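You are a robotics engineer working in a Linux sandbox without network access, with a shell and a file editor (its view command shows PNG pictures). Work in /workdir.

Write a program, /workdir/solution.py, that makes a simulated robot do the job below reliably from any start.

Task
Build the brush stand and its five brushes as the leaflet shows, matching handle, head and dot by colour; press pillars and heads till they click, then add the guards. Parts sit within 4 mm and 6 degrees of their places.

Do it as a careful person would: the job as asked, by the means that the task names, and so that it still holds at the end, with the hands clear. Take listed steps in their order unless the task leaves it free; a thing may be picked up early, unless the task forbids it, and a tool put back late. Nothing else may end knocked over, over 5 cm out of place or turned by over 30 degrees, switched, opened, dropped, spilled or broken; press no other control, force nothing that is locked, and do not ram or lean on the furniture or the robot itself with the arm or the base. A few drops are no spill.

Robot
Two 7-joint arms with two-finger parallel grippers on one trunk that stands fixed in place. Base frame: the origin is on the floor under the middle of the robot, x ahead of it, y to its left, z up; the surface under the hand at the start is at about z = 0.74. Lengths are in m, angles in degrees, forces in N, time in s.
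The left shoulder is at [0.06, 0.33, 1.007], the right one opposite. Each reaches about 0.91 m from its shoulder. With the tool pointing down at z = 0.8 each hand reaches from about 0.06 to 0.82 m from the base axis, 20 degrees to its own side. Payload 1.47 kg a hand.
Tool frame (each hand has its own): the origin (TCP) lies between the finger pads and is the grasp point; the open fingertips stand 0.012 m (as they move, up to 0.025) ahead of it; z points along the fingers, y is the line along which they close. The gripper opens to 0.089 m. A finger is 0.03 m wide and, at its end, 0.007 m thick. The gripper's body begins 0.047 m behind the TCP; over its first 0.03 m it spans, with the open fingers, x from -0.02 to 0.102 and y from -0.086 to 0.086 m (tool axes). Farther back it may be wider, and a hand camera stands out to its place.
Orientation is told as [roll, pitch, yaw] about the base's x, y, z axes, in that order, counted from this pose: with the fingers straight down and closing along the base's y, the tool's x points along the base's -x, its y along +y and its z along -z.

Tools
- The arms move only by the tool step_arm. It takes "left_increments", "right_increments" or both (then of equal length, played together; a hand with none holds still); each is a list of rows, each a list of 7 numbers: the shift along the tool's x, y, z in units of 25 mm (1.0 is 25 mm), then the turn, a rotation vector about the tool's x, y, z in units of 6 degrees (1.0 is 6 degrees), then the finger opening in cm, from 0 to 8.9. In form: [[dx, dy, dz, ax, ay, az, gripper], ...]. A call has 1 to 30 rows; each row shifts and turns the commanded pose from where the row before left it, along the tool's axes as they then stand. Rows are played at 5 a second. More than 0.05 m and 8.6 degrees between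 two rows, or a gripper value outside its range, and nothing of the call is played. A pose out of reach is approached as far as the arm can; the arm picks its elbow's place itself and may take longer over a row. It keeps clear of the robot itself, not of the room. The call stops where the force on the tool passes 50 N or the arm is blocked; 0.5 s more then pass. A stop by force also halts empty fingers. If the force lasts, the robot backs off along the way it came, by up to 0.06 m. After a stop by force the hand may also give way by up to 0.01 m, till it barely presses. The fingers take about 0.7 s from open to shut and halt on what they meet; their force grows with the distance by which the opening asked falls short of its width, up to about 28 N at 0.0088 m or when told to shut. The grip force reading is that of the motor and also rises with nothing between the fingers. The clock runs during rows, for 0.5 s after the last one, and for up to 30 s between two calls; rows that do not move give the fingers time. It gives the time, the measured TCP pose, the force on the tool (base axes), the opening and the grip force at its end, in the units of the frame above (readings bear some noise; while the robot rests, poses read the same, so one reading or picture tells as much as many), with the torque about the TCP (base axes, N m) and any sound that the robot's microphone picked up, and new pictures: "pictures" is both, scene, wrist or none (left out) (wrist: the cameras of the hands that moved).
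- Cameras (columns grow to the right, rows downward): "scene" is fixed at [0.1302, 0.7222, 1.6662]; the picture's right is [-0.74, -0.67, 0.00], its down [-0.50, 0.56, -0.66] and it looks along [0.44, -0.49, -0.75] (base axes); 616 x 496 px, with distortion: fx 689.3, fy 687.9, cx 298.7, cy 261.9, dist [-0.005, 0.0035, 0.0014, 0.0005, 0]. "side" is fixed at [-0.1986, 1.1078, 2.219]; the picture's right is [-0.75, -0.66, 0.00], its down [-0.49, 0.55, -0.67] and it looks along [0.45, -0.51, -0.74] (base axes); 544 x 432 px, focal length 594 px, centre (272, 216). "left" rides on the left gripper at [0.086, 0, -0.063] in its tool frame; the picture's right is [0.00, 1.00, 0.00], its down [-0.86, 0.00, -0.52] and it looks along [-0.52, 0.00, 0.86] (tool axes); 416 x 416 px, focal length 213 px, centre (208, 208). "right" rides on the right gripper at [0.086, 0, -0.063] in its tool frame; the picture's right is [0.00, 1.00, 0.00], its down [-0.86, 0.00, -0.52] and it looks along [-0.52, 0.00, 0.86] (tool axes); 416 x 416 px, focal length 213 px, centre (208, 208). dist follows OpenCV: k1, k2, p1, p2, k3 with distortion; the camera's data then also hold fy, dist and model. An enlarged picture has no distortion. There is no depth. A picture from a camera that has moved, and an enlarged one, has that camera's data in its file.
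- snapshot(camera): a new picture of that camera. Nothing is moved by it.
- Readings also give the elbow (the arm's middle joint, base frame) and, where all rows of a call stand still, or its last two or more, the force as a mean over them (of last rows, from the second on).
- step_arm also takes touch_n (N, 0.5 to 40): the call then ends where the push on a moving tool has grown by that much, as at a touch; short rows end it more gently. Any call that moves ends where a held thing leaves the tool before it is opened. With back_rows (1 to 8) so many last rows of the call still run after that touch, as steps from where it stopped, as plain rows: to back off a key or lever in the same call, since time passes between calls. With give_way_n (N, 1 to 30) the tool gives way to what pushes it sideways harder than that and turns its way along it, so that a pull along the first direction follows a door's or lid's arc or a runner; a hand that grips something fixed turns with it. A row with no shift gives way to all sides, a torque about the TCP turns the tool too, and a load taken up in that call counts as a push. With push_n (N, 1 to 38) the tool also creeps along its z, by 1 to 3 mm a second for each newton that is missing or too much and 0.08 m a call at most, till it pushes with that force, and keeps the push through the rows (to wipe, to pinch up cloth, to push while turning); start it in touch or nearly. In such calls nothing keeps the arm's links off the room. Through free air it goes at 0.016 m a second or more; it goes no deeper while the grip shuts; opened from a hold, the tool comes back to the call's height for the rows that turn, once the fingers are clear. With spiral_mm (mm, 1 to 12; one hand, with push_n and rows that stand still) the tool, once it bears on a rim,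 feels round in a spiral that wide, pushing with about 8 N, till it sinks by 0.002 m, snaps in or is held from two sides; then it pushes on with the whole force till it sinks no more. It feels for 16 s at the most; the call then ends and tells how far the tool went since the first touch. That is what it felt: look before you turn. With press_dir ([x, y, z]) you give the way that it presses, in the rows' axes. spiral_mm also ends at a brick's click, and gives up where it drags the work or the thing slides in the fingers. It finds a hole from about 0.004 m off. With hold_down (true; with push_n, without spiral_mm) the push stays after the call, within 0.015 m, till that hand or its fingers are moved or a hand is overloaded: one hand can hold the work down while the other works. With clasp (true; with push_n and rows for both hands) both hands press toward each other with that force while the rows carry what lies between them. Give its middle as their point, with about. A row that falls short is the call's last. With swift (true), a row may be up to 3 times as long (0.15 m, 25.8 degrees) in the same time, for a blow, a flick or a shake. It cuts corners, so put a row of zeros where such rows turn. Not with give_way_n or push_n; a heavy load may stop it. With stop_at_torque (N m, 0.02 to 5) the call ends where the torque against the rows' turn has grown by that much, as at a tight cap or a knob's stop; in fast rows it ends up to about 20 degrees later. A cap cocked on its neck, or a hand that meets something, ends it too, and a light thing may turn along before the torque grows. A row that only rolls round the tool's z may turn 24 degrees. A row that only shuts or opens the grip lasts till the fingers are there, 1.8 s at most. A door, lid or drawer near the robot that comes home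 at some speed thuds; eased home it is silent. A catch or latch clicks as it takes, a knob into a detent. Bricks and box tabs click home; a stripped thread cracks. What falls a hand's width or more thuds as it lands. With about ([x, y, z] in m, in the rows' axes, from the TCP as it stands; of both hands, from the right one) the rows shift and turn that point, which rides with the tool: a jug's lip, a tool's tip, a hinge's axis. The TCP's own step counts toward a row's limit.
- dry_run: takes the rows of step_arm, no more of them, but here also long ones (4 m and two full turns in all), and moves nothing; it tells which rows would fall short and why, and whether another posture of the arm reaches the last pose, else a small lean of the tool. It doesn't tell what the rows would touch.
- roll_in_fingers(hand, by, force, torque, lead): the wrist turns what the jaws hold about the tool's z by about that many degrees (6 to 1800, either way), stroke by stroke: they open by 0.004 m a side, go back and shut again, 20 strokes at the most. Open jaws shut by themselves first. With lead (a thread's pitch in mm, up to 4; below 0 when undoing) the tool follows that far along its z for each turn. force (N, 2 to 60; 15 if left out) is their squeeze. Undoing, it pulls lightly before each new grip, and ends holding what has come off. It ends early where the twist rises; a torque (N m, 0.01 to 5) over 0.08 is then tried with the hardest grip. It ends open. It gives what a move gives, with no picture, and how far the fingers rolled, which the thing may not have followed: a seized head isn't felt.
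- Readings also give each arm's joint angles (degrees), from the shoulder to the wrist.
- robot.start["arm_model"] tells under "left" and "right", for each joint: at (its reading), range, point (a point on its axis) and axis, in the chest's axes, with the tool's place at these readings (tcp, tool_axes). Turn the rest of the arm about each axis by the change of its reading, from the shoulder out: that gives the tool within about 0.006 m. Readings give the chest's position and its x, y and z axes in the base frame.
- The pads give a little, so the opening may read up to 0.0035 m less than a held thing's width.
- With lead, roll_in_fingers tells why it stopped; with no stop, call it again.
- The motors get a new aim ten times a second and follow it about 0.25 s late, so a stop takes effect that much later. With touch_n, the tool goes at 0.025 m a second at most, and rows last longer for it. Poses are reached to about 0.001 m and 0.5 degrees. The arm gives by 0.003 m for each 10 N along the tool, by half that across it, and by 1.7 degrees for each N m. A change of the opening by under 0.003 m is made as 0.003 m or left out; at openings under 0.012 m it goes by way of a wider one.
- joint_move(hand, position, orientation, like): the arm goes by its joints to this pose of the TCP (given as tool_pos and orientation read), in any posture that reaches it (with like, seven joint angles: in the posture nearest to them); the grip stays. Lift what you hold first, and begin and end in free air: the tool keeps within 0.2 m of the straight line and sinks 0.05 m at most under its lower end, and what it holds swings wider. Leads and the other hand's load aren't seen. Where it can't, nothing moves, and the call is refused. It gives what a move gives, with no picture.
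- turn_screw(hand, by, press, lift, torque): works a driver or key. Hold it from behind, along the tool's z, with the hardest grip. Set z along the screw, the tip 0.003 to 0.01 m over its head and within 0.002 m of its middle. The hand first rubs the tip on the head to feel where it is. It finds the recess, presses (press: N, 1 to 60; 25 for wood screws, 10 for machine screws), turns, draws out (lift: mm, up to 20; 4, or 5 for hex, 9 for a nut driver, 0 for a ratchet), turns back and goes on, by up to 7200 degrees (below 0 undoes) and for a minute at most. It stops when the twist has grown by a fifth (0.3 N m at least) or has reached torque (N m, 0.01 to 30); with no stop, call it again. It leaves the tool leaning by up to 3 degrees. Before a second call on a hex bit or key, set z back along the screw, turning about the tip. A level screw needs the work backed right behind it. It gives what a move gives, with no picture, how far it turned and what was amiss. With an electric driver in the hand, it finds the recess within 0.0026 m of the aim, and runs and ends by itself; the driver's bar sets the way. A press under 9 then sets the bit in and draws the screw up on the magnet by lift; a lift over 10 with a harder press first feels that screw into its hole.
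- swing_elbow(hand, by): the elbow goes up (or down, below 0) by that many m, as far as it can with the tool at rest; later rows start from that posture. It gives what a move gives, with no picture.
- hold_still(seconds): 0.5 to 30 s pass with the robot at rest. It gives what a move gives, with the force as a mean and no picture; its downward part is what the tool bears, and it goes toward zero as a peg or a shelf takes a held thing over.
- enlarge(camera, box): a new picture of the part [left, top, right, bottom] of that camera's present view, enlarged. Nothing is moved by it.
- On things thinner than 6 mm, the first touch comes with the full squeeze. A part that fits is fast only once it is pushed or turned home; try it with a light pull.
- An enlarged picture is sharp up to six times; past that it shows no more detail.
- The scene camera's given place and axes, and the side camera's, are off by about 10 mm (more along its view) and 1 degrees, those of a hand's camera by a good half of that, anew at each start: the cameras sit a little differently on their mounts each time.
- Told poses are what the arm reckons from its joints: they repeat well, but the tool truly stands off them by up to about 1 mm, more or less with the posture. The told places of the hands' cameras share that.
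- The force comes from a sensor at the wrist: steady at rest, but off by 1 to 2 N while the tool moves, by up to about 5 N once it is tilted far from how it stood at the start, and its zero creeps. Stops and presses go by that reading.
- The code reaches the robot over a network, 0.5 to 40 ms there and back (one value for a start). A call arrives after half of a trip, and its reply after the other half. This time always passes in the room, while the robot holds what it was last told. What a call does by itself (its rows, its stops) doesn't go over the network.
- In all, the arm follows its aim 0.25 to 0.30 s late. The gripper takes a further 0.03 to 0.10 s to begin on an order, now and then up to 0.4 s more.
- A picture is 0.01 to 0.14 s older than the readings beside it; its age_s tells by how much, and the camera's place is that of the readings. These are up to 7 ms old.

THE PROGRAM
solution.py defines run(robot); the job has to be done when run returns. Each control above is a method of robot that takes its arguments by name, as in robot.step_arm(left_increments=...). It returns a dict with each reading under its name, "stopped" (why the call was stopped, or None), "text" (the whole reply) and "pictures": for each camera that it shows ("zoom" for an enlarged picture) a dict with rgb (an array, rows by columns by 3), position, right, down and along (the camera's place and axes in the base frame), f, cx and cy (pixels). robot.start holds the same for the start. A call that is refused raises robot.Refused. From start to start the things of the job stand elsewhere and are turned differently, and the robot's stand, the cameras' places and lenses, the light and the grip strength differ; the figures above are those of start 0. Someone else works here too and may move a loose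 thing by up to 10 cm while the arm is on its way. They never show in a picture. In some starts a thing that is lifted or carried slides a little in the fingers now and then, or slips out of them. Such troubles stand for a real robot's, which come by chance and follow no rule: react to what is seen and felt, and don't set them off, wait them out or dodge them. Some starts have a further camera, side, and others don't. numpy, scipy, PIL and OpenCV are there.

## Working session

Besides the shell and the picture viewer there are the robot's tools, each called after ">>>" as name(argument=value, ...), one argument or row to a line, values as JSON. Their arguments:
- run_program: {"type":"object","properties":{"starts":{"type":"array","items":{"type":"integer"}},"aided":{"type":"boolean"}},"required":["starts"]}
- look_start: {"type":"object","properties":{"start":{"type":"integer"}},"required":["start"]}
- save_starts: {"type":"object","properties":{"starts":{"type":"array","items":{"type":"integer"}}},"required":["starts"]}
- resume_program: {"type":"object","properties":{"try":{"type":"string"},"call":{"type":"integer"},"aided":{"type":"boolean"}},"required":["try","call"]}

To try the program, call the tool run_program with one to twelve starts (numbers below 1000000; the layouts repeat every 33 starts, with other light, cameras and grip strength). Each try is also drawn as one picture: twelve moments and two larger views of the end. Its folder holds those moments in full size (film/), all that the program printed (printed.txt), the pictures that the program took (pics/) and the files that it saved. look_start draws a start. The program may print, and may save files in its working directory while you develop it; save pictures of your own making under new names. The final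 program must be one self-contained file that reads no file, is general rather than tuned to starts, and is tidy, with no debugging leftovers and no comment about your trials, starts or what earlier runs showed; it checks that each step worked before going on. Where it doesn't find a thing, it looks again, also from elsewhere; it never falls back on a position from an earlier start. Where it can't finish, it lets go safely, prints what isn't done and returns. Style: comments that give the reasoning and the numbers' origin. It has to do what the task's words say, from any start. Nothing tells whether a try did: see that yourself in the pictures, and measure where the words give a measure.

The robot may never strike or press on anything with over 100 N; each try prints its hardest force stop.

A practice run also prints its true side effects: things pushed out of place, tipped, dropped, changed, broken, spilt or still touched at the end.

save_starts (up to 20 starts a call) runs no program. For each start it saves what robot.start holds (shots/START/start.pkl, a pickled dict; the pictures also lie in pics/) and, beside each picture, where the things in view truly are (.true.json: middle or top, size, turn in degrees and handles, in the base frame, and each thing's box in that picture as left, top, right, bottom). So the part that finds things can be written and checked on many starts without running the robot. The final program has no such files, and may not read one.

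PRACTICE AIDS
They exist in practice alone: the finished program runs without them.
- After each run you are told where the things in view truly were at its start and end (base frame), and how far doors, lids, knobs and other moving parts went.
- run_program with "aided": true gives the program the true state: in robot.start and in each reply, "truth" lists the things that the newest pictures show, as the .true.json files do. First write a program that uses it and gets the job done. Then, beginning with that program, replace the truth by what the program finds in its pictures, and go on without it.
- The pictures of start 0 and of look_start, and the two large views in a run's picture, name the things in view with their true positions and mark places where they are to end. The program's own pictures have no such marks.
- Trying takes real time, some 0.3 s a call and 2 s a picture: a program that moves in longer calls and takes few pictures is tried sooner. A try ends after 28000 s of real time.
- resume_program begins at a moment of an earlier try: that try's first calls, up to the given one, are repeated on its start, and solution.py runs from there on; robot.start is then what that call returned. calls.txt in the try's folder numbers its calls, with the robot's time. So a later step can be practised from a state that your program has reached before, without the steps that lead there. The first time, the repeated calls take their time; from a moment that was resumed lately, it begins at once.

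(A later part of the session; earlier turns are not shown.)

```bash
cd /workdir && cat src/b_arm.py
```

```text
# ---------------------------------------------------------------- moving

FINGERTIPS = 0.025           # ahead of the TCP, with the fingers nearly shut
WIDE_OPEN = 0.089
# The hand camera on its mount, as given with the task: place, axes (right, down, along), pixels.
EYE = np.array([0.086, 0.0, -0.063])
EYE_AXES = np.array([[0, 1, 0], [-0.855, 0, -0.519], [-0.519, 0, 0.855]])
FOCAL, PIXELS = 213, 416


def pointing(azimuth, lean=0.0, toward=None):
    """Fingers down with the camera on the side of `azimuth`, leaning that way or `toward` another."""
    upright = np.column_stack([unit(azimuth), unit(azimuth - 90), -UP])
    return turn(unit((azimuth if toward is None else toward) - 90), lean) @ upright


class Arm:
    def __init__(self, robot, side):
        self.robot, self.side, self.camera = robot, side, Camera()
        self.sign = 1 if side == "left" else -1
        self.shoulder = np.array(robot.start["chest position"]) + [0.06, 0.33 * self.sign, 0]
        self.clicked = False
        self.taken_from = None       # the pose and opening with which to put back what is held
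        self.read(robot.start)
        self.aim, self.opening = self.rot, WIDE_OPEN   # as commanded

    def read(self, reply):
        angles = reply[self.side + "_orientation"]
        self.rot = Rotation.from_euler("xyz", angles, degrees=True).as_matrix() @ pointing(180)
        self.pos = np.array(reply[self.side + "_tool_pos"])
        self.push = reply[self.side + "_wrist_force"][2]
        self.width = reply[self.side + "_grip_width"]
        self.clicked |= any(line.startswith("heard") and "snap" in line for line in reply["text"].splitlines())

    def outward(self, pos):
        return bearing(pos - self.shoulder)

    def reaches(self, pos, rot, margin=0.012):
        """From the arm's model: the wrist lies 0.247 m behind the TCP and 0.076 m beside the tool's
        axis, and gets 0.649 m from the shoulder."""
        wrist = pos - 0.247 * rot[:, 2] - self.shoulder
        along = wrist @ rot[:, 2]
        return np.hypot(along, np.linalg.norm(wrist - along * rot[:, 2]) - 0.076) < 0.649 - margin

    def within_reach(self, pos, rot):
        """The nearest place toward the shoulder, on the same level, that the arm can take."""
        inward = -unit(self.outward(pos))
        return next((place for place in pos + np.outer(np.arange(0, 0.5, 0.002), inward)
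                     if self.reaches(place, rot, margin=0.005)), pos)

    def play(self, changes, step=0.04, **options):
        """Command shifts (base axes), each with the orientation it ends in. Tells why it stopped.

        Orientations are counted from the commanded one, not the measured one: to correct the
        arm's half degree of play would jolt the hand by more than the parts' clearance.
        """
        rows, turning = [], False
        for shift, rot in changes:
            twist = Rotation.from_matrix(self.aim.T @ rot).as_rotvec(degrees=True)
            turning |= np.linalg.norm(twist) > 0.01
            count = int(max(np.linalg.norm(shift) / step, np.linalg.norm(twist) / 8)) + 1
            for _ in range(count):   # rows count in 25 mm, 6 degrees and cm
                row = *(self.aim.T @ shift / count / 0.025), *(twist / count / 6), round(self.opening * 100, 2)
                rows.append([float(value) for value in row])
                self.aim = self.aim @ Rotation.from_rotvec(twist / count, degrees=True).as_matrix()
        for first in range(0, len(rows), 30):
            reply = self.robot.step_arm(**{self.side + "_increments": rows[first:first + 30]}, **options)
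            self.read(reply)
            stopped = reply["stopped"] or ("out of reach" if "out of reach" in reply["text"] else None)
            if stopped:
                self.aim = self.rot if turning else self.aim
                return stopped
        return None

    def move(self, *poses, **options):
        """Go through these poses in free air."""
        places = [self.pos] + [pos for pos, _ in poses]
        stopped = self.play(zip(np.diff(places, axis=0), (rot for _, rot in poses)), **options)
        if stopped and (stopped != "out of reach" or np.linalg.norm(self.pos - places[-1]) > 4 * MM):
            raise Trouble(f"the {self.side} hand was stopped on its way ({stopped})")

    def travel(self, pos, rot, level):
        """Up to `level`, across, and down to the pose."""
        start = self.within_reach(at_level(self.pos, max(self.pos[2], level)), self.aim)
        end = self.within_reach(at_level(pos, max(pos[2], level)), rot)
        # The last joint ends with the camera facing the shoulder, so turn by way of the far side.
        before, after = (self.outward(place) + wrap(bearing(axes[:, 0]) - self.outward(place))
                         for place, axes in ((start, self.aim), (end, rot)))
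        halfway = turn(UP, (after - before) / 2) @ self.aim
        detour = [(self.within_reach((start + end) / 2, halfway), halfway)] if abs(after - before) > 120 else []
        self.move((start, self.aim), *detour, (end, rot), (pos, rot))

    def rise(self, level):
        if level > self.pos[2]:
            self.move((self.within_reach(at_level(self.pos, level), self.aim), self.aim))

    def settle(self, pos):
        for _ in range(4):
            self.move((pos, self.aim))
            if apart(self.pos, pos) < 0.4 * MM:
                break

    def lower(self, level, force=3):
        """Straight down to that level or to the first touch. Tells how far above the level it ended."""
        self.play([((level - self.pos[2]) * UP, self.aim)], step=0.005, touch_n=force)
        return self.pos[2] - level

    def grip(self, opening):
        self.opening = min(opening, WIDE_OPEN)
        self.play([(np.zeros(3), self.aim)])

    def take(self, pos, width, name):
        """Come down on a thing with the fingers open round it, and shut them."""
        self.settle(at_level(pos, self.pos[2]))
        if self.lower(pos[2], force=4) > 3 * MM:
            raise Trouble(f"the fingers met something above the {name}")
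        self.taken_from = self.pos, self.aim, self.opening
        self.grip(0)
        if abs(self.width - width) > 2 * MM:
            self.grip(self.taken_from[2])
            self.taken_from = None
            raise Trouble(f"the fingers missed the {name}")

    def release(self, room):
        self.grip(self.width + room)
        self.taken_from = None

    def feel_in(self):
        """Feel round for the way in, with a light push straight down."""
        self.play([(np.zeros(3), self.aim)], push_n=8, spiral_mm=4, press_dir=[float(v) for v in -self.aim[2]])
        self.play([(2.5 * MM * UP, self.aim)])   # the arm gave by that much under the push

    def press(self):
        """Push down step by step till it clicks, then take the load off.

        Under load the hand slips outward by a sixth of each step and tips a little, which would
        drag the stand along; each step makes up for it.
        """
        start, aim, rot, pushed = self.pos, self.aim, self.rot, np.zeros(3)
        while not self.clicked and self.push < 45 and start[2] - self.pos[2] < 0.014 and pushed[2] > -0.07:
            depth = 3 * MM if self.push < 34 else 2 * MM   # about 2.6 N a step; the arm stops at 50 N
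            shift = 0.6 * (start - self.pos) * FLAT - depth * (UP + 0.18 * unit(self.outward(start)))
            tipped = Rotation.from_matrix(rot @ self.rot.T).as_rotvec()
            pushed += shift
            if self.play([(shift, Rotation.from_rotvec(0.6 * tipped).as_matrix() @ self.aim)]):
                return   # after a stop by force the arm has eased off by itself
        self.play([((self.pos[2] + MM - start[2]) * UP - pushed, aim)], step=0.015)

    def look(self, point=None, radius=None):
        """A picture with the arm at rest: all of it, or enlarged on a point."""
        self.read(self.robot.hold_still(seconds=0.5))
        if point is None:
            return View(self.robot.snapshot(camera=self.side)["pictures"][self.side], self.camera)
        seen = EYE_AXES @ (self.rot.T @ (point - self.pos) - EYE)
        half = np.clip(FOCAL * radius / seen[2], PIXELS / 12, PIXELS / 2 - 1)   # sharp up to six times
        middle = np.clip(FOCAL * seen[:2] / seen[2] + PIXELS / 2, half, PIXELS - half)
        box = [float(v) for v in (*(middle - half), *(middle + half))]
        return View(self.robot.enlarge(camera=self.side, box=box)["pictures"]["zoom"], self.camera)

    def overlook(self, point, radius=None, aside=0.0):
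        """A picture from high up. From 0.1 m short of the point, leaning by 20 degrees, the camera
        takes in a whole tray beyond the fingers."""
        rot = pointing(0, 20)
        pos = self.within_reach(at_level(point, TABLE + 0.28) + [-0.1, aside, 0], rot)
        self.travel(pos, rot, level=TABLE + 0.24)
        return self.look(point if radius else None, radius)

    def unfold(self):
        """From any posture to the one the job is done in: elbow up, every joint far from its ends."""
        pos, rot = np.array([0.6, 0.28 * self.sign, TABLE + 0.29]), pointing(0, 20)
        angles = Rotation.from_matrix(rot @ pointing(180).T).as_euler("xyz", degrees=True)
        self.read(self.robot.joint_move(hand=self.side, position=pos.tolist(), orientation=angles.tolist(),
                                        like=[0, 0, 0, 100, 0, 75, 0]))
        self.aim = rot

    def park(self):
        """High up on its own side, out of the other arm's way."""
        pos = np.array([0.45, 0.5 * self.sign, TABLE + 0.29])
        if apart(self.pos, pos) > 0.01:
            self.travel(pos, pointing(0), level=TABLE + 0.24)
```

```bash
cd /workdir && cat src/c_job.py
```

```text
# ---------------------------------------------------------------- the job

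CLEAR = GUARDS.seat + GUARDS.height + 0.012   # a level above all that stands on the table
ROUND_ABOUT = np.array([[0, 0, 0], [0, 0.12, 0], [0, -0.12, 0], [0.1, 0, 0], [-0.1, 0, 0]])
NUDGE = 0.1                                   # how far someone may have moved a thing


def circles_seen(view, base):
    """The base's holes and dots that show clearly: their places on the base and in the picture."""
    places, pixels = [], []
    for x, y, radius in BASE.circles:
        circle = Turned([], [(radius / MM, 0)]).near([view], base.point(x, y), 2 * MM)
        if circle.score > 0.45:
            places.append([x, y, 0])
            pixels.append(view.project(circle.pos))
    return np.reshape(places, (-1, 3)), np.reshape(pixels, (-1, 2))


def calibrate(views, sightings):
    """Solve for the camera's error on its mount and the base's place together.

    Also tells the misfit that remains, in the worst of the views.
    """
    circles = [circles_seen(view, base) for view, base in zip(views, sightings)]
    noise = 0.3 * MM

    def misfits(fit):
        pos, axes = np.array([*fit[6:8], BASE_TOP]), turn(UP, fit[8]).T
        return [(view.project(pos + places @ axes, fit[:6]) - pixels).ravel() / view.scale(pos)
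                for view, (places, pixels) in zip(views, circles)]

    def residuals(fit):   # the task gives the mounts as good to some 5 mm and 0.01 rad
        return np.concatenate([*(misfit / noise for misfit in misfits(fit)), fit[:3] / 0.005, fit[3:6] / 0.01])

    guess = np.r_[np.zeros(6), sightings[0].pos[:2], sightings[0].yaw]
    fit = least_squares(residuals, guess, loss="soft_l1", x_scale=[MM] * 3 + [0.003] * 3 + [MM, MM, 0.3]).x
    worst = max(np.median(abs(misfit)) if len(misfit) else np.inf for misfit in misfits(fit))
    return fit[:6], Sighting(np.array([*fit[6:8], BASE_TOP]), fit[8]), worst


def least_lean(arm, grips, margin=0.012):
    """The first of these grips, each a list of poses, of which the arm reaches every pose."""
    for poses in grips:
        if all(arm.reaches(pos, rot, margin) for pos, rot in poses):
            return poses
    raise Trouble(f"the {arm.side} arm cannot reach that far")


def grip_offset(kind, rot):
    """From a part's foot to the TCP. Leaning fingertips dip on one side, so they stay higher."""
    dip = kind.width / 2 * np.tan(np.arccos(min(-rot[2, 2], 1)))
    return (kind.tips + dip) * UP - FINGERTIPS * rot[:, 2]


class Job:
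    def __init__(self, robot):
        self.arms = [Arm(robot, "left"), Arm(robot, "right")]
        self.trays = {}          # by arm
        self.dots = {}           # by arm: the dots' hues along the stand, as its camera sees them
        self.stand = None        # the base's top
        self.plated = False
        self.builder = self.finisher = None   # the arms on the plate's side and on the heads' side
        self.surveys = {}        # by arm: two pictures of its tray
        self.emptied = []        # places where those pictures show a part that has been taken since
        self.misled = []         # places where a part seemed to be but could not be taken

    def use(self, arm):
        for other in self.arms:
            if other is not arm:
                other.park()

    # ------------------------------------------------------------ finding things

    def find_board(self, arm, board, name, around, radius, zoom, least=BOARD_SEEN):
        """Look for a flat thing from above, and from round about if it does not show."""
        depth = 0.0 if arm in self.dots else 7 * MM   # a camera not yet calibrated misjudges the level
        for shift in ROUND_ABOUT:
            found = board.search(arm.overlook(around + shift, zoom), around + shift, radius, depth)
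            if found.score > least:
                return Sighting(at_level(found.pos, around[2]), found.yaw)
        raise Trouble(f"the {name} is not to be seen")

    def find_trays(self):
        for arm in self.arms:
            arm.unfold()
        for arm in self.arms:
            self.use(arm)
            ahead = np.array([0.7, 0.28 * arm.sign, TRAY_RIM])   # the middle of that arm's reach on the table
            self.trays[arm] = self.find_board(arm, TRAY, "tray", ahead, 0.25, zoom=None)

    def find_stand(self, arm):
        """Once the plate is on, it hides the base, and handles fill its holes."""
        around = self.stand.pos if self.stand else sum(tray.pos for tray in self.trays.values()) / 2
        if self.plated:
            plate = self.find_board(arm, PLATE, "stand", at_level(around, PLATE_TOP), 0.13, 0.21, BOARD_GLIMPSED)
            self.stand = Sighting(at_level(plate.pos, BASE_TOP), self.stand.yaw + wrap(plate.yaw - self.stand.yaw, 180))
        else:
            self.stand = self.find_board(arm, BASE, "base", at_level(around, BASE_TOP), 0.15, 0.22)

    def learn_camera(self, arm):
        """Calibrate a hand camera on the base, and read the dots with it.

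        Views from three sides part the camera's shift from the base's place; two far apart
        give its turn.
        """
        self.use(arm)
        if self.stand is None:
            self.find_stand(arm)
        middle, outward = self.stand.pos, arm.outward(self.stand.pos)
        views = [arm.overlook(middle, 0.15, aside=0.08)]
        for side in (80, 0, -80):
            rot = pointing(outward + side, 20, toward=outward)
            arm.travel(arm.within_reach(middle - 0.1 * rot[:, 2], rot), rot, level=0)
            views.append(arm.look(middle, 0.12))
        views.append(arm.overlook(middle, 0.15, aside=-0.08))
        sightings = [BASE.search(view, middle, 0.03, 7 * MM, self.stand.yaw, spread=4) for view in views]
        error, stand, misfit = calibrate(views, sightings)
        if min(base.score for base in sightings) < BOARD_GLIMPSED or misfit > MM:
            raise Trouble("the base did not keep still")
        arm.camera.error, self.stand = error, stand
        # The base is white; the darkest picture of it is the least burnt out.
        bare = np.array([stand.point(x * MM, -DOT_ROW * MM) for x in HOLES])
        arm.camera.white = min((np.median(view.colours(bare), axis=0) for view in views[::4]), key=max)
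        dots = np.array([stand.point(x * MM, DOT_ROW * MM) + ring(3 * MM, 12)[0] for x in HOLES])
        self.dots[arm] = bearing(unit(np.hstack([view.hues(dots)[0] for view in views[::4]])).mean(1))
        self.trays[arm] = self.find_board(arm, TRAY, "tray", self.trays[arm].pos, 0.05, 0.2)

    def share_work(self):
        """The arm on the plate's side builds the frame; the other has the heads and guards."""
        scores = {}
        for arm in self.arms[::-1]:
            self.use(arm)
            around = at_level(self.trays[arm].pos, PLATE_LOOSE)
            scores[arm] = PLATE.search(arm.overlook(around, 0.2), around, 0.15, spread=90).score
        self.finisher, self.builder = sorted(self.arms, key=scores.get)

    def find_part(self, arm, kind, tint):
        """Two pictures 0.18 m apart agree only on a part of the right height."""
        tray = self.trays[arm]
        around = at_level(tray.pos, TRAY_FLOOR)
        for radius in (TRAY.length / 2, TRAY.length / 2 + NUDGE):
            if arm not in self.surveys or radius > TRAY.length / 2:
                self.surveys[arm] = [arm.overlook(around, radius + 0.04, aside) for aside in (0.09, -0.09)]
            views, others = self.surveys[arm], list(self.emptied)
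            if kind is PILLARS:   # the plate and the orange handle have their hue, and stronger edges
                plate = PLATE.search(views[0], at_level(around, PLATE_LOOSE), radius, spread=90)
                others += [plate.point(x) for x, _, _ in PLATE.circles if plate.score > BOARD_SEEN]
                others += [handle.pos for handle in HANDLE.search(views, around, radius, tint)[:1]]
            feet = [fit.pos for fit in kind.shape.search(views, around, radius, tint)
                    if all(apart(fit.pos, other) > 0.03 for other in others)]
            if feet:
                foot = min(feet, key=lambda foot: sum(apart(foot, spot) < 0.01 for spot in self.misled))
                on_tray = cv2.pointPolygonTest(np.float32(TRAY.corners(tray)[:, :2]), tuple(foot[:2]), False) > 0
                return at_level(foot, TRAY_FLOOR if on_tray else TABLE)
        raise Trouble(f"no such {kind.name} is to be seen")

    # ------------------------------------------------------------ the base

    def better_place(self):
        """The nearest place for the base at which both hands can work upright, or as good as there is.

        It must lie between the trays, where the table is known to be free, and so must the way there.
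        """
        trays = [TRAY.corners(tray) for tray in self.trays.values()]
        room = cv2.convexHull(np.float32(np.vstack([*trays, BASE.corners(self.stand)])[:, :2]))
        moves = lattice(span(0.2, 0.01), span(0.12, 0.01), [0], np.arange(-90, 91, 10))
        places, along = self.stand.pos + moves[:, :3], unit(self.stand.yaw + moves[:, 3])
        farthest = np.max([apart(places + x * MM * along, arm.shoulder)
                           for arm, row in ((self.builder, PEGS), (self.finisher, HOLES)) for x in row], axis=0)
        # An upright hand at carrying height reaches 0.69 m. Little gain is not worth a move.
        costs = np.maximum(farthest, 0.66) + 0.1 * apart(places, self.stand.pos) + 1e-4 * abs(moves[:, 3])
        costs[~moves.any(1)] -= 0.01

        def is_free(move, share, gap, overhang):
            corners = BASE.corners(Sighting(self.stand.pos + share * move[:3], self.stand.yaw + share * move[3]))
            return (min(clearance(corners, tray) for tray in trays) > gap
                    and min(cv2.pointPolygonTest(room, tuple(corner[:2]), True) for corner in corners) > -overhang)

        for move in moves[costs.argsort()]:
            if not move.any() or (is_free(move, 1, 0.015, MM) and all(is_free(move, k / 5, 0, 0.01) for k in (1, 2, 3, 4))):
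                return move[:3], move[3]

    def set_base(self):
        shift, twist = self.better_place()
        if not shift.any() and not twist:
            return
        arm = min(self.arms, key=lambda arm: apart(self.stand.pos, arm.shoulder))
        self.use(arm)
        ahead = arm.outward(self.stand.pos) - twist / 2
        azimuth = ahead + wrap(self.stand.yaw - ahead, 180)

        def grip(lean):   # the tips, 20 mm ahead at this opening, go 11 mm down its 16 mm side
            rot = pointing(azimuth, lean)
            pos = self.stand.pos + (0.012 * np.sin(np.radians(lean)) - 0.011) * UP - 0.02 * rot[:, 2]
            return [(pos, rot), (pos + 0.05 * UP, rot)]

        (pos, rot), hover = least_lean(arm, map(grip, range(0, 32, 2)))
        arm.opening = WIDE_OPEN
        arm.travel(*hover, level=CLEAR + FINGERTIPS)
        seen = BASE.refine(arm.look(self.stand.pos, 0.12), self.stand)
        if seen.score < BOARD_GLIMPSED or apart(seen.pos, self.stand.pos) > 4 * MM:
            raise Trouble("the base is not where it was")
        arm.take(pos, BASE.width, "base")
        arm.taken_from = None   # whatever happens, it is set down where it then is
        goal = self.stand.pos + shift + turn(UP, twist) @ (pos - self.stand.pos)
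        try:
            arm.move((pos + 0.02 * UP, rot), (goal + 0.02 * UP, turn(UP, twist) @ rot), step=0.02)
        finally:
            self.stand = Sighting(at_level(arm.pos, BASE_TOP), self.stand.yaw + twist)
            arm.lower(pos[2] - 3 * MM, force=8)   # more than its weight, 6 N, which comes off the hand first
            arm.release(0.025)
        self.find_stand(arm)

    # ------------------------------------------------------------ the plate

    def take_plate(self, arm):
        """Take it across its middle, leaning sideways as little as the reach allows.

        Beyond 18 degrees the far fingertip would miss its 6 mm edge.
        """
        around = at_level(self.trays[arm].pos, PLATE_LOOSE)
        plate = self.find_board(arm, PLATE, "plate", around, 0.15, 0.2)
        outward = arm.outward(plate.pos)
        azimuth = outward - 90 * arm.sign + wrap(plate.yaw - outward + 90 * arm.sign, 180)

        def grip(lean):   # upright, the tips go 4.5 mm below it; leaning, the near one dips by itself
            rot = pointing(azimuth, lean, toward=azimuth + 90 * arm.sign)
            past = max(4 * MM, 7.5 * MM - lean * 0.7 * MM)
            pos = plate.pos - PLATE_THICKNESS / 2 * UP + (past - 0.0235) * rot[:, 2]
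            return [(pos, rot), (pos + 0.025 * UP, rot)]

        (pos, rot), hover = least_lean(arm, map(grip, range(19)), margin=0.005)
        arm.opening = PLATE.width + 0.012
        arm.travel(arm.within_reach(pos + 0.06 * UP, rot), rot, level=CLEAR + FINGERTIPS)
        seen = PLATE.refine(arm.look(plate.pos, 0.13), plate)
        if seen.score < BOARD_GLIMPSED:
            raise Trouble("the plate is not where it was")
        arm.move((hover[0] + seen.pos - plate.pos, rot))
        arm.take(pos + seen.pos - plate.pos, PLATE.width, "plate")
        middle, axes = arm.rot.T @ (seen.pos - arm.pos), arm.rot.T @ turn(UP, seen.yaw)
        arm.move((arm.pos + 0.02 * UP, rot))
        return middle, axes

    def see_held_plate(self, arm, view, middle, axes):
        """Where the plate now is in the fingers: it may have slid, swivelled or tipped along its length."""
        pos, rot = arm.pos + arm.rot @ middle, arm.rot @ axes

        def poses(fits):
            return pos + fits[:, :3], turn(UP, fits[:, 3]) @ turn(rot[:, 1], fits[:, 4]) @ rot

        fit = np.zeros(5)
        for step in (1.5 * MM, 0.4 * MM):
            fit = climb(lambda fits: PLATE.score(view, *poses(fits), 0.8 * step), fit, [step] * 3 + [step / (2 * MM)] * 2)
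        if PLATE.score(view, *poses(fit[None]), 0.3 * MM)[0] < BOARD_GLIMPSED:
            raise Trouble("the plate has shifted in the fingers")
        pos, rot = (value[0] for value in poses(fit[None]))
        return arm.rot.T @ (pos - arm.pos), arm.rot.T @ rot

    def fit_plate(self):
        arm = self.builder
        self.use(arm)
        middle, axes = self.take_plate(arm)
        level = HANDLES.height + TRAY_FLOOR + 0.05   # the TCP, with the plate clear of the handles in their rack

        def levelled():
            """The orientation in which the plate lies level and along the stand."""
            along = arm.rot @ axes[:, 0]
            tip = turn(unit(bearing(along) + 90), np.degrees(np.arcsin(along[2])))
            return turn(UP, wrap(self.stand.yaw - bearing(along), 180)) @ tip @ arm.aim

        for _ in range(3):
            # Held 60 mm to the near side, the plate lets the camera see the base too.
            rot, outward = levelled(), arm.outward(self.stand.pos)
            beside = -0.06 * unit(outward + wrap(self.stand.yaw + 90 - outward, 180))
            arm.travel(at_level(self.stand.pos + beside, PLATE_TOP + 0.04) - rot @ middle, rot, level)
            view = arm.look(at_level(self.stand.pos + beside / 2, PLATE_TOP + 0.02), 0.13)
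            middle, axes = self.see_held_plate(arm, view, middle, axes)
            base = BASE.refine(view, self.stand)
            if base.score < BOARD_GLIMPSED:
                self.find_stand(arm)
                continue
            self.stand = base
            arm.move((arm.pos - beside, levelled()))
            goal = at_level(base.pos, PLATE_TOP) - arm.rot @ middle
            if self.insert(arm, goal, PEG_HEIGHT):
                break
        else:
            raise Trouble("the plate does not go on to the pillars")
        arm.release(0.01)
        arm.rise(arm.pos[2] + 0.07)
        self.plated = True
        top = Sighting(at_level(self.stand.pos, PLATE_TOP), self.stand.yaw)
        seen = PLATE.refine(arm.look(top.pos, 0.13), top)
        if seen.score < BOARD_GLIMPSED or apart(seen.pos, top.pos) > 4 * MM:
            raise Unfinished("the plate did not stay on the pillars")

    # ------------------------------------------------------------ the round parts

    def plan_grip(self, arm, kind, foot, seat):
        """The hand's orientations for taking and for fitting a part: the same lean, so it stays upright.

        In a crowded row the fingers close across the row, but 20 to 40 degrees off square, so
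        that the next brush does not hide the target from the camera.
        """
        azimuths = arm.outward(seat) + np.array(sorted(range(-80, 81, 5), key=abs))
        if kind.crowded:
            azimuths = azimuths[abs(abs(wrap(azimuths - self.stand.yaw, 180)) - 30) <= 10]

        def grip(lean):
            rots = pointing(arm.outward(foot), lean), pointing(azimuths[0], lean)
            return [(at_level(place, level) + grip_offset(kind, rot), rot)
                    for place, rot in zip((foot, seat), rots) for level in (place[2], CLEAR)]

        poses = least_lean(arm, map(grip, range(0, 32, 2)))
        return poses[0][1], poses[2][1]

    def take_part(self, arm, kind, foot, rot, tint):
        """Tells where the part's foot is in the tool's frame."""
        offset, radius = grip_offset(kind, rot), max(0.035, 0.6 * kind.height)
        arm.opening = kind.width + 0.016
        arm.travel(foot + offset + (kind.height - kind.tips + 0.015) * UP, rot, level=CLEAR + FINGERTIPS)
        seen = kind.shape.near([arm.look(foot + kind.height / 2 * UP, radius)], foot, 0.012, tint)
        if seen.score < PART_SEEN or apart(seen.pos, foot) > 8 * MM:
            raise Trouble(f"the {kind.name} is not where it was seen")
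        arm.take(seen.pos + offset, kind.width, kind.name)
        view = arm.look(seen.pos + kind.height / 2 * UP, radius)
        held = kind.shape.near([view], seen.pos, 3 * MM, free=self.between_fingers(arm))
        hold = arm.rot.T @ (held.pos - arm.pos)
        arm.move((arm.pos + 0.02 * UP, rot), step=0.01)   # gently off its peg
        return hold

    @staticmethod
    def between_fingers(arm):
        return lambda points: abs((points - arm.pos) @ arm.rot[:, 1]) < arm.width / 2 + MM

    def see_held_part(self, arm, kind, hold):
        """Where the part now is in the fingers. One picture cannot tell a slide downward from one
        toward the camera; it is taken to be downward, as its weight pulls."""
        foot = arm.pos + arm.rot @ hold
        view = arm.look(foot + kind.height / 2 * UP, max(0.035, 0.6 * kind.height))
        slides = lattice([0], span(1.5 * MM, 0.5 * MM), np.arange(-12, 3, 0.5) * MM)
        seen = kind.held.fit([view], foot, slides, axes=np.array([arm.rot[:, 0], arm.rot[:, 1], UP]),
                             free=self.between_fingers(arm))
        if seen.score < PART_SEEN:
            raise Trouble(f"the {kind.name} has shifted in the fingers")
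        return arm.rot.T @ (seen.pos - arm.pos)

    def see_target(self, arm, kind, seat, hold):
        foot = arm.pos + arm.rot @ hold
        view = arm.look(seat + (kind.entry - 0.01) * UP, 0.035)
        eye = view.pose()[0]
        return kind.target.near([view], at_level(seat, kind.target_level), 8 * MM,
                                free=lambda points: ~kind.held.hides(points - foot, eye - foot))

    def insert(self, arm, goal, entry, clicks=False):
        """Lower what is held till the TCP is at its goal. Tells whether it went home."""
        arm.clicked = False
        arm.settle(goal + (entry + 4 * MM) * UP)
        arm.lower(goal[2] - 3 * MM)
        for feeling in (False, True):
            if feeling:
                arm.feel_in()
            if clicks:
                arm.press()
            if arm.pos[2] - goal[2] < 3 * MM and (arm.clicked or not clicks):
                return True
        return False

    def fit_part(self, arm, kind, x, tint):
        def seat():
            return at_level(self.stand.point(x * MM), kind.seat)

        self.use(arm)
        foot = self.find_part(arm, kind, tint)
        taking, fitting = self.plan_grip(arm, kind, foot, seat())
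        self.misled.append(foot)
        hold = self.take_part(arm, kind, foot, taking, tint)
        self.emptied.append(self.misled.pop())
        for _ in range(3):
            # From 25 mm above the entry, the camera sees the target past the part in the fingers.
            arm.travel(seat() + (kind.entry + 0.025) * UP - fitting @ hold, fitting, level=CLEAR - (fitting @ hold)[2])
            hold = self.see_held_part(arm, kind, hold)
            target = self.see_target(arm, kind, seat(), hold)
            if target.score < PART_SEEN:
                self.find_stand(arm)
                continue
            self.stand.pos = self.stand.pos + (target.pos - seat()) * FLAT
            if self.insert(arm, seat() - arm.rot @ hold, kind.entry, kind.clicks):
                break
        else:
            raise Trouble(f"the {kind.name} does not go into its place")
        arm.release(7 * MM)   # no wider, with neighbours 37 mm away
        arm.rise(arm.pos[2] + kind.height - kind.tips + 0.02)
        view = arm.look(seat() + kind.height / 2 * UP, max(0.035, 0.6 * kind.height))
        seen = kind.shape.near([view], seat(), 8 * MM)
        if seen.score < PART_SEEN or apart(seen.pos, seat()) > 4 * MM:
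            raise Unfinished(f"the {kind.name} did not stay in its place")

    # ------------------------------------------------------------ the whole

    def steps(self):
        """The steps by name, in the leaflet's order; each is worked out when its turn comes."""
        yield "finding the trays", self.find_trays
        for arm in self.arms[::-1]:
            yield f"calibrating the {arm.side} camera", partial(self.learn_camera, arm)
        yield "finding the plate", self.share_work
        yield "setting the base", self.set_base
        for x in PEGS:
            yield "the pillars", partial(self.fit_part, self.builder, PILLARS, x, COPPER)
        yield "the plate", self.fit_plate
        for arm, kind in ((self.builder, HANDLES), (self.finisher, HEADS), (self.finisher, GUARDS)):
            # From near to far, so that the side the camera looks from is still free.
            for i in sorted(range(5), key=lambda i: apart(self.stand.point(HOLES[i] * MM), arm.shoulder)):
                tint = COLOURLESS if kind is GUARDS else Tint.among(self.dots[arm][i], self.dots[arm])
                yield f"the {kind.name}s", partial(self.fit_part, arm, kind, HOLES[i], tint)

    def let_go(self):
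        """Put back what is still held, and lift the hands clear."""
        for arm in self.arms:
            if arm.taken_from and arm.width > 5 * MM:
                pos, rot, opening = arm.taken_from
                arm.travel(arm.within_reach(pos + 0.06 * UP, rot), rot, level=pos[2] + CLEAR - TRAY_FLOOR)
                arm.settle(pos + 0.02 * UP)
                arm.lower(pos[2])
                arm.grip(opening)
            arm.taken_from = None
            arm.rise(CLEAR + FINGERTIPS)

    def attempt(self, step, tries=4):
        for left in range(tries - 1, -1, -1):
            try:
                return step()
            except Trouble:
                if not left:
                    raise
                self.let_go()
                self.surveys, self.emptied = {}, []
                if self.stand:
                    self.find_stand(min(self.arms, key=lambda arm: apart(arm.pos, self.stand.pos)))


def run(robot):
    job, name = Job(robot), None
    try:
        for name, step in job.steps():
            job.attempt(step)
        print("The brush stand is built.")
    except (Trouble, Unfinished, robot.Refused) as trouble:
        print(f"Not done: {name} and all that comes after; {trouble}.")
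    try:
        job.let_go()
        for arm in job.arms:
            arm.park()
    except (Trouble, robot.Refused) as trouble:
        print(f"The hands could not be cleared: {trouble}.")
```

```bash
cd /workdir && cat wrap.py st.py u.py ed.py build.sh; ls runs | tail -20
```

```text
"""dev wrapper: logs calls and fits, saves pictures"""
import sys,pickle,time,traceback,os
sys.path.insert(0,'/workdir')
import numpy as np, importlib
import prog as P
LOG=None;STATE={'n':0,'truth':[],'t':0}
def log(*a):
    global LOG
    if LOG is None: LOG=open('log.txt','w')
    print(*a,file=LOG,flush=True)
class Proxy:
    def __init__(s,r): s.r=r;s.start=r.start;s.Refused=r.Refused;s.calls=0;s.last=r.start
    def __getattr__(s,name):
        def f(**kw):
            s.calls+=1
            try: r=getattr(s.r,name)(**kw)
            except s.r.Refused as e: log('REFUSED',name,e);raise
            if name in('snapshot','enlarge'):
                STATE['n']+=1;STATE['truth']=r.get('truth',[])
                d=dict(next(iter(r['pictures'].values())));d['hand']=kw['camera'];d['truth']=STATE['truth']
                d['last']={k:v for k,v in s.last.items() if k not in('pictures','text','arm_model','truth')}
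                fr=sys._getframe(2);tag=fr.f_code.co_name
                if tag in('overlook','<listcomp>'): tag=fr.f_back.f_code.co_name
                cam=sys._getframe(1).f_locals['self'].camera;d['error']=cam.error;d['white']=cam.white
                STATE['pic']=f"{STATE['n']:03d}_{STATE.get('step','')}_{tag}"
                pickle.dump(d,open(STATE['pic']+'.pkl','wb'));log('  LOOK',STATE['pic'],'call',s.calls)
            else:
                s.last=r;STATE['t']=r['time_s']
                if name!='hold_still':
                    h=kw.get('hand') or ('left' if 'left_increments' in kw else 'right')
                    extra=[l for l in r['text'].split('\n') if not l.startswith(('left_','right_','chest','time_s','left joints','right joints','stopped','stops so'))]
                    who=[f.name for f in traceback.extract_stack()[-6:-1] if f.name not in('play','move','g')][-1]
                    log('  ',s.calls,who,h[0],r['time_s'],r[h+'_tool_pos'],r[h+'_orientation'],'F',r[h+'_wrist_force'],'w',r[h+'_grip_width'],(r['stopped'] or '')[:110],extra or '')
            return r
        return f
NAMES={id(v):k for k,v in vars(P).items() if isinstance(v,(P.Board,P.Turned))}
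TRUE={'BASE':'base','PLATE':'plate','PILLAR':'pillar','HANDLE':'handle','WHOLE_HANDLE':'handle','HEAD':'head','GUARD':'guard'}
def vs(name,f):
    c=[t for t in STATE['truth'] if TRUE.get(name,'?') in t['name']]
    if not c: return ''
    t=min(c,key=lambda t:P.apart(np.array(t['centre']),f.pos));d=f.pos-t['centre']
    if P.apart(d,0*d)>.03 and name=='HEAD': return ''
    z=f.pos[2]-t['foot_top_z'][1 if name in('BASE','PLATE') else 0]+.009*(name=='BASE')
    return f"vs truth {d[0]*1000:.1f} {d[1]*1000:.1f} {z*1000:.1f}"+(f" yaw {P.wrap(f.yaw-t['yaw'],180):.1f}" if name in('BASE','PLATE') else '')+f" tilt {t['tilt']}"
def hook(cls,meth,quiet=()):
    orig=getattr(cls,meth)
    def g(self,*a,**k):
        r=orig(self,*a,**k)
        names=[f.name for f in traceback.extract_stack()[-7:-1]]
        if not any(q in names for q in quiet):
            name=NAMES.get(id(self),'?')
            if isinstance(r,list) and not r: log('FIT none',name);return r
            f=r[0] if isinstance(r,list) else r
            g0=a[1].pos if isinstance(a[1],P.Sighting) else a[1]
            who=[n for n in names if n not in('near','g','<listcomp>')][-1]
            log(f"FIT {who} {name} {f.score:.2f}",f.pos.round(4),f"{f.yaw:.1f}",'d',((f.pos-g0)*1000).round(1),vs(name,f),
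                [(round(float(x.score),2),int(P.apart(x.pos,f.pos)*1000)) for x in r[1:9]] if isinstance(r,list) else '')
        return r
    setattr(cls,meth,g)
hook(P.Board,'search');hook(P.Board,'refine',('search',));hook(P.Turned,'search');hook(P.Turned,'fit',('search','circles_seen'))
def tell(obj,meth,fmt):
    orig=getattr(obj,meth)
    def g(*a,**k):
        r=orig(*a,**k);log(fmt(r,*a));return r
    setattr(obj,meth,g)
tell(P,'calibrate',lambda r,*a:f"CAL {(r[0][:3]*1000).round(1)} {np.degrees(r[0][3:]).round(2)} worst {r[2]*1000:.2f} {vs('BASE',r[1])}")
tell(P.Job,'better_place',lambda r,j:f"PLACE {j.stand.pos.round(3)} {j.stand.yaw:.0f} move {r}")
tell(P.Job,'insert',lambda r,j,arm,goal,*a:f"INSERT {STATE.get('step')} {r} gap {(arm.pos[2]-goal[2])*1000:.1f}")
tell(P.Arm,'lower',lambda r,*a:f"  lowered {r*1000:.1f}")
tell(P,'least_lean',lambda r,*a:f"LEAN {np.degrees(np.arccos(min(1,-r[0][1][2,2]))):.0f}")
tell(P.Job,'see_held_plate',lambda r,j,arm,v,m,ax:f"HELDPLATE {((r[0]-m)*1000).round(1)} {P.Rotation.from_matrix(ax.T@r[1]).as_rotvec(degrees=True).round(1)} "+vs('PLATE',P.Sighting(arm.pos+arm.rot@r[0],P.bearing(arm.rot@r[1][:,0]))))
_steps=P.Job.steps
def steps(self):
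    for i,(name,step) in enumerate(_steps(self)):
        def g(step=step,name=name,i=i):
            STATE['step']=f"{i:02d}{name.split()[-1]}";log('STEP',STATE['step'],'t',STATE['t'])
            try: return step()
            except (P.Trouble,P.Unfinished) as e: log('TROUBLE',STATE['step'],e);print(STATE['step'],e);raise
        yield name,g
P.Job.steps=steps
def run(robot):
    t=time.time();P.run(Proxy(robot));log('END real %.0f'%(time.time()-t))
import sys,glob,re,collections,numpy as np
np.set_printoptions(precision=2,suppress=True,linewidth=170)
S=collections.defaultdict(list);G=collections.defaultdict(list)
for f in sorted(sum((glob.glob(f'runs/{r}_start*/log.txt') for r in sys.argv[1:]),[])):
    prev=None;st=f.split('/')[1]
    for l in open(f):
        if l.startswith('STEP'): step=l.split()[1]
        if l.startswith('FIT') and 'none' not in l:
            w=l.split();k=(w[1]+('2' if prev==(w[1],w[2]) and w[1]=='take_part' else ''),w[2]);prev=(w[1],w[2])
            d=[float(x) for x in re.search(r' d \[(.*?)\]',l).group(1).split()]
            m=re.search(r'vs truth (\S+) (\S+) (\S+)',l);e=[float(x) for x in m.groups()] if m else [np.nan]*3
            S[k].append((float(w[3]),np.hypot(*d[:2]),d[2],np.hypot(*e[:2]),e[2],st+':'+step))
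        if l.startswith('INSERT'): w=l.split();G[w[1][2:]].append(float(w[4]));(w[2]=='False') and print(st,l.strip())
        if l.startswith('TROUBLE'): print(st,l.strip())
for k,v in sorted(S.items()):
    if k[0] in('learn_camera',): continue
    A=np.array([x[:5] for x in v]);i=A[:,0].argmin()
    pc=lambda a,q:np.nanpercentile(a,q) if np.isfinite(a).any() else ''
    print(f'{k[0]:14s}{k[1]:13s}{len(v):4d} score',pc(A[:,0],[0,10,50]),v[i][5][4:],'|d|',pc(A[:,1],[50,100]) if 'find' not in k[0] else '','err',pc(A[:,3],[50,90,100]),*(('dz',pc(A[:,2],[0,10,50,90,100]),'ez',pc(A[:,4],[0,50,100])) if 'held' in k[0] else ()))
for k,v in G.items(): print(k,len(v),np.percentile(v,[0,10,50,90,100]))
import sys,pickle,time,glob,json
sys.path.insert(0,'/workdir')
import numpy as np
from PIL import Image,ImageDraw
from mont import mont
from dev import rpy2R
from prog import *
np.set_printoptions(precision=2,suppress=True,linewidth=170)
CAL=pickle.load(open('/workdir/tmp/cal.pkl','rb'))
STARTS=(0,1,3,6,11,12,14,15,27,31)
def load(s,n,run='013',cal=True):
    d=pickle.load(open(f'/workdir/runs/{run}_start{s}/{n}.pkl','rb'));h=d.get('hand') or {'L':'left','R':'right'}[n[0]]
    v=View(d,CAL[s,h[0].upper()] if cal else np.zeros(6));v.tcp=np.array(d['last'][h+'_tool_pos']);v.R=rpy2R(d['last'][h+'_orientation']);v.truth=d.get('truth');return v
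def nearest(v,name,p):
    c=[t for t in v.truth if name in t['name']]
    return min(c,key=lambda t:np.linalg.norm(np.array(t['centre'][:2])-p[:2])) if c else None
def draw(v,pts,k=1,gain=None):
    a=np.clip(v.rgb*(gain or 230/np.percentile(v.rgb,99)),0,255).astype(np.uint8)
    im=Image.fromarray(a).resize((int(416*k),int(416*k)),Image.BICUBIC);d=ImageDraw.Draw(im)
    for x,y in (v.project(pts)+.5)*k: d.ellipse([x-.8,y-.8,x+.8,y+.8],fill=(0,255,0))
    return im
def centre(v,z):
    eye,ax=v.camera();return eye+ax[:,2]*(z-eye[2])/ax[2,2]
def bpts(B,f): return f.pos+B.points@turn(UP,f.yaw).T
def ld(f):
    d=pickle.load(open(f,'rb'));c=Camera();c.error=d['error'];c.white=d['white'];h=d['hand']
    v=View(d,c);v.tcp=np.array(d['last'][h+'_tool_pos']);v.R=rpy2R(d['last'][h+'_orientation']);v.truth=d.get('truth');v.width=d['last'][h+'_grip_width'];return v
def im(f): return Image.fromarray(pickle.load(open(f,'rb'))['rgb'])
def rep(f,*pairs):
    p=f'/workdir/src/{f}.py' if '.' not in f else f;s=open(p).read()
    for a,b in zip(pairs[::2],pairs[1::2]):
        assert s.count(a)==1,(s.count(a),a)
        s=s.replace(a,b)
    open(p,'w').write(s)
def between(f,a,b,new):
    p=f'/workdir/src/{f}.py';s=open(p).read();i=s.index(a);j=s.index(b,i) if b else len(s)
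    open(p,'w').write(s[:i]+new+s[j:])
#!/bin/bash
cd /workdir && cat src/a_vision.py src/b_arm.py src/c_job.py > prog.py && python -m pyflakes prog.py 2>/dev/null; python -c "import prog" && wc -l prog.py
013_start14
013_start15
013_start19
013_start27
013_start3
013_start31
013_start4
013_start6
014_start15
015_start0
015_start15
015_start4
016_start0
016_start15
016_start19
016_start29
016_start4
016_start9
017_start15
017_start9
```

```bash
cd /workdir && grep -n "STEP\|TROUBLE\|INSERT" runs/016_start9/log.txt | tail -8; tail -45 runs/016_start9/log.txt | cut -c1-230
```

```text
219:INSERT 08handles True gap 0.3
224:STEP 09handles t 263.6
248:INSERT 09handles True gap 0.1
253:STEP 10handles t 288.5
277:INSERT 10handles True gap -0.4
282:STEP 11handles t 315.4
308:INSERT 11handles True gap 0.3
313:TROUBLE 11handles the handle did not stay in its place
  LOOK 049_10handles_see_target call 226
FIT see_target HOLE 0.69 [0.5454 0.1193 0.798 ] 0.0 d [0.1 0.1 0. ]  
   227 settle l 309.2 [0.5447, 0.1203, 0.8867] [0.1, 0.0, 156.9] F [0.0, -0.4, 0.1] w 0.0127  
   228 lower l 312.4 [0.545, 0.1197, 0.8325] [0.1, 0.0, 156.9] F [0.3, -0.2, 0.4] w 0.0127 stopped in row 12 (left hand): the force on the tool changed by as much as was asked; the commanded pose now l 
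  lowered 2.6
INSERT 10handles True gap -0.4
   229 grip l 313.4 [0.5449, 0.1197, 0.8324] [0.1, 0.0, 156.9] F [0.2, -0.2, 0.0] w 0.0196  
   230 rise l 314.4 [0.5443, 0.1199, 0.8801] [0.1, 0.0, 156.9] F [-0.1, 0.8, -0.5] w 0.0196  
  LOOK 050_10handles_fit_part call 232
FIT fit_part HANDLE 0.45 [0.5455 0.1193 0.748 ] 0.0 d [0.1 0.  0. ] vs truth 0.5 -0.7 0.0 tilt 0 
STEP 11handles t 315.4
FIT find_part HANDLE 0.38 [0.5305 0.3348 0.744 ] 0.0 d [-69.6 -97.5   0. ] vs truth 0.5 -0.2 0.0 tilt 0 [(0.16, 12)]
LEAN 0
   233 travel l 318.0 [0.5299, 0.3346, 0.8732] [0.1, 0.0, -179.3] F [0.1, 0.3, 0.5] w 0.0289  
  LOOK 051_11handles_take_part call 235
FIT take_part HANDLE 0.44 [0.5309 0.3344 0.744 ] 0.0 d [ 0.4 -0.4  0. ] vs truth 0.9 -0.6 0.0 tilt 0 
   236 settle l 319.9 [0.5309, 0.3342, 0.8727] [0.1, 0.1, -179.3] F [0.1, 0.1, 0.0] w 0.0289  
   237 lower l 322.3 [0.5305, 0.3343, 0.8288] [0.1, 0.0, -179.3] F [0.2, 0.2, -0.3] w 0.0289  
  lowered -0.2
   238 grip l 323.2 [0.5304, 0.3343, 0.8287] [0.1, 0.0, -179.3] F [-0.2, 0.1, -0.5] w 0.0127  
  LOOK 052_11handles_take_part call 240
FIT take_part HANDLE 0.30 [0.5306 0.3337 0.744 ] 0.0 d [-0.3 -0.7  0. ] vs truth 0.6 -1.3 0.0 tilt 1 
   241 take_part l 325.5 [0.5309, 0.3341, 0.8485] [0.1, 0.0, -179.3] F [-0.1, 0.7, -0.2] w 0.0127  
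   242 travel l 328.7 [0.5727, 0.0931, 0.908] [0.0, 0.2, 155.2] F [-0.1, 0.2, 0.1] w 0.0127  
  LOOK 053_11handles_see_held_part call 244
FIT see_held_part WHOLE_HANDLE 0.29 [0.5729 0.0925 0.8234] 0.0 d [0.  0.  0.1] vs truth 0.9 -1.5 0.4 tilt 1 
  LOOK 054_11handles_see_target call 246
FIT see_target HOLE 0.70 [0.5714 0.0926 0.798 ] 0.0 d [0.3 0.  0. ]  
   247 settle l 331.6 [0.5702, 0.0932, 0.8861] [0.0, 0.1, 155.2] F [-0.1, 0.1, -0.4] w 0.0127  
   248 settle l 332.4 [0.57, 0.0943, 0.8856] [0.0, 0.1, 155.3] F [0.1, 0.2, 0.0] w 0.0127  
   249 settle l 333.2 [0.5712, 0.0937, 0.8869] [0.0, 0.1, 155.2] F [0.1, 0.0, -0.3] w 0.0127  
   250 settle l 334.0 [0.5702, 0.0943, 0.8854] [0.0, 0.0, 155.2] F [0.3, 0.1, -0.6] w 0.0127  
   251 lower l 337.0 [0.5704, 0.094, 0.8379] [0.0, 0.2, 155.2] F [0.1, 0.4, -0.2] w 0.0127 stopped in row 12 (left hand): the force on the tool changed by as much as was asked; the commanded pose now l 
  lowered 8.9
   252 feel_in l 347.4 [0.5646, 0.0838, 0.8321] [-0.2, 0.8, 155.3] F [2.7, 0.0, 4.3] w 0.0127  ['the left tool went since the first touch: [-0.0061, -0.01, -0.0004]']
   253 feel_in l 348.2 [0.5635, 0.084, 0.8323] [-0.5, 0.8, 155.4] F [2.7, 0.8, 1.8] w 0.0127  
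INSERT 11handles True gap 0.3
   254 grip l 349.1 [0.5614, 0.0831, 0.8301] [0.0, -0.2, 155.4] F [-0.3, 0.1, 0.1] w 0.0196  
   255 rise l 350.1 [0.561, 0.0833, 0.8786] [0.0, -0.2, 155.4] F [-0.2, 0.1, -0.3] w 0.0196  
  LOOK 055_11handles_fit_part call 257
FIT fit_part HANDLE 0.53 [0.5654 0.0845 0.748 ] 0.0 d [-6.  -8.1  0. ] vs truth 0.4 -0.5 0.0 tilt 0 
TROUBLE 11handles the handle did not stay in its place
   258 rise l 352.0 [0.5609, 0.0838, 0.9144] [0.0, -0.2, 155.4] F [0.0, 0.3, 0.1] w 0.0196  
   259 travel l 355.4 [0.4493, 0.4992, 1.0304] [0.1, 0.2, -179.9] F [0.0, 0.1, -0.2] w 0.0196  
END real 361
```

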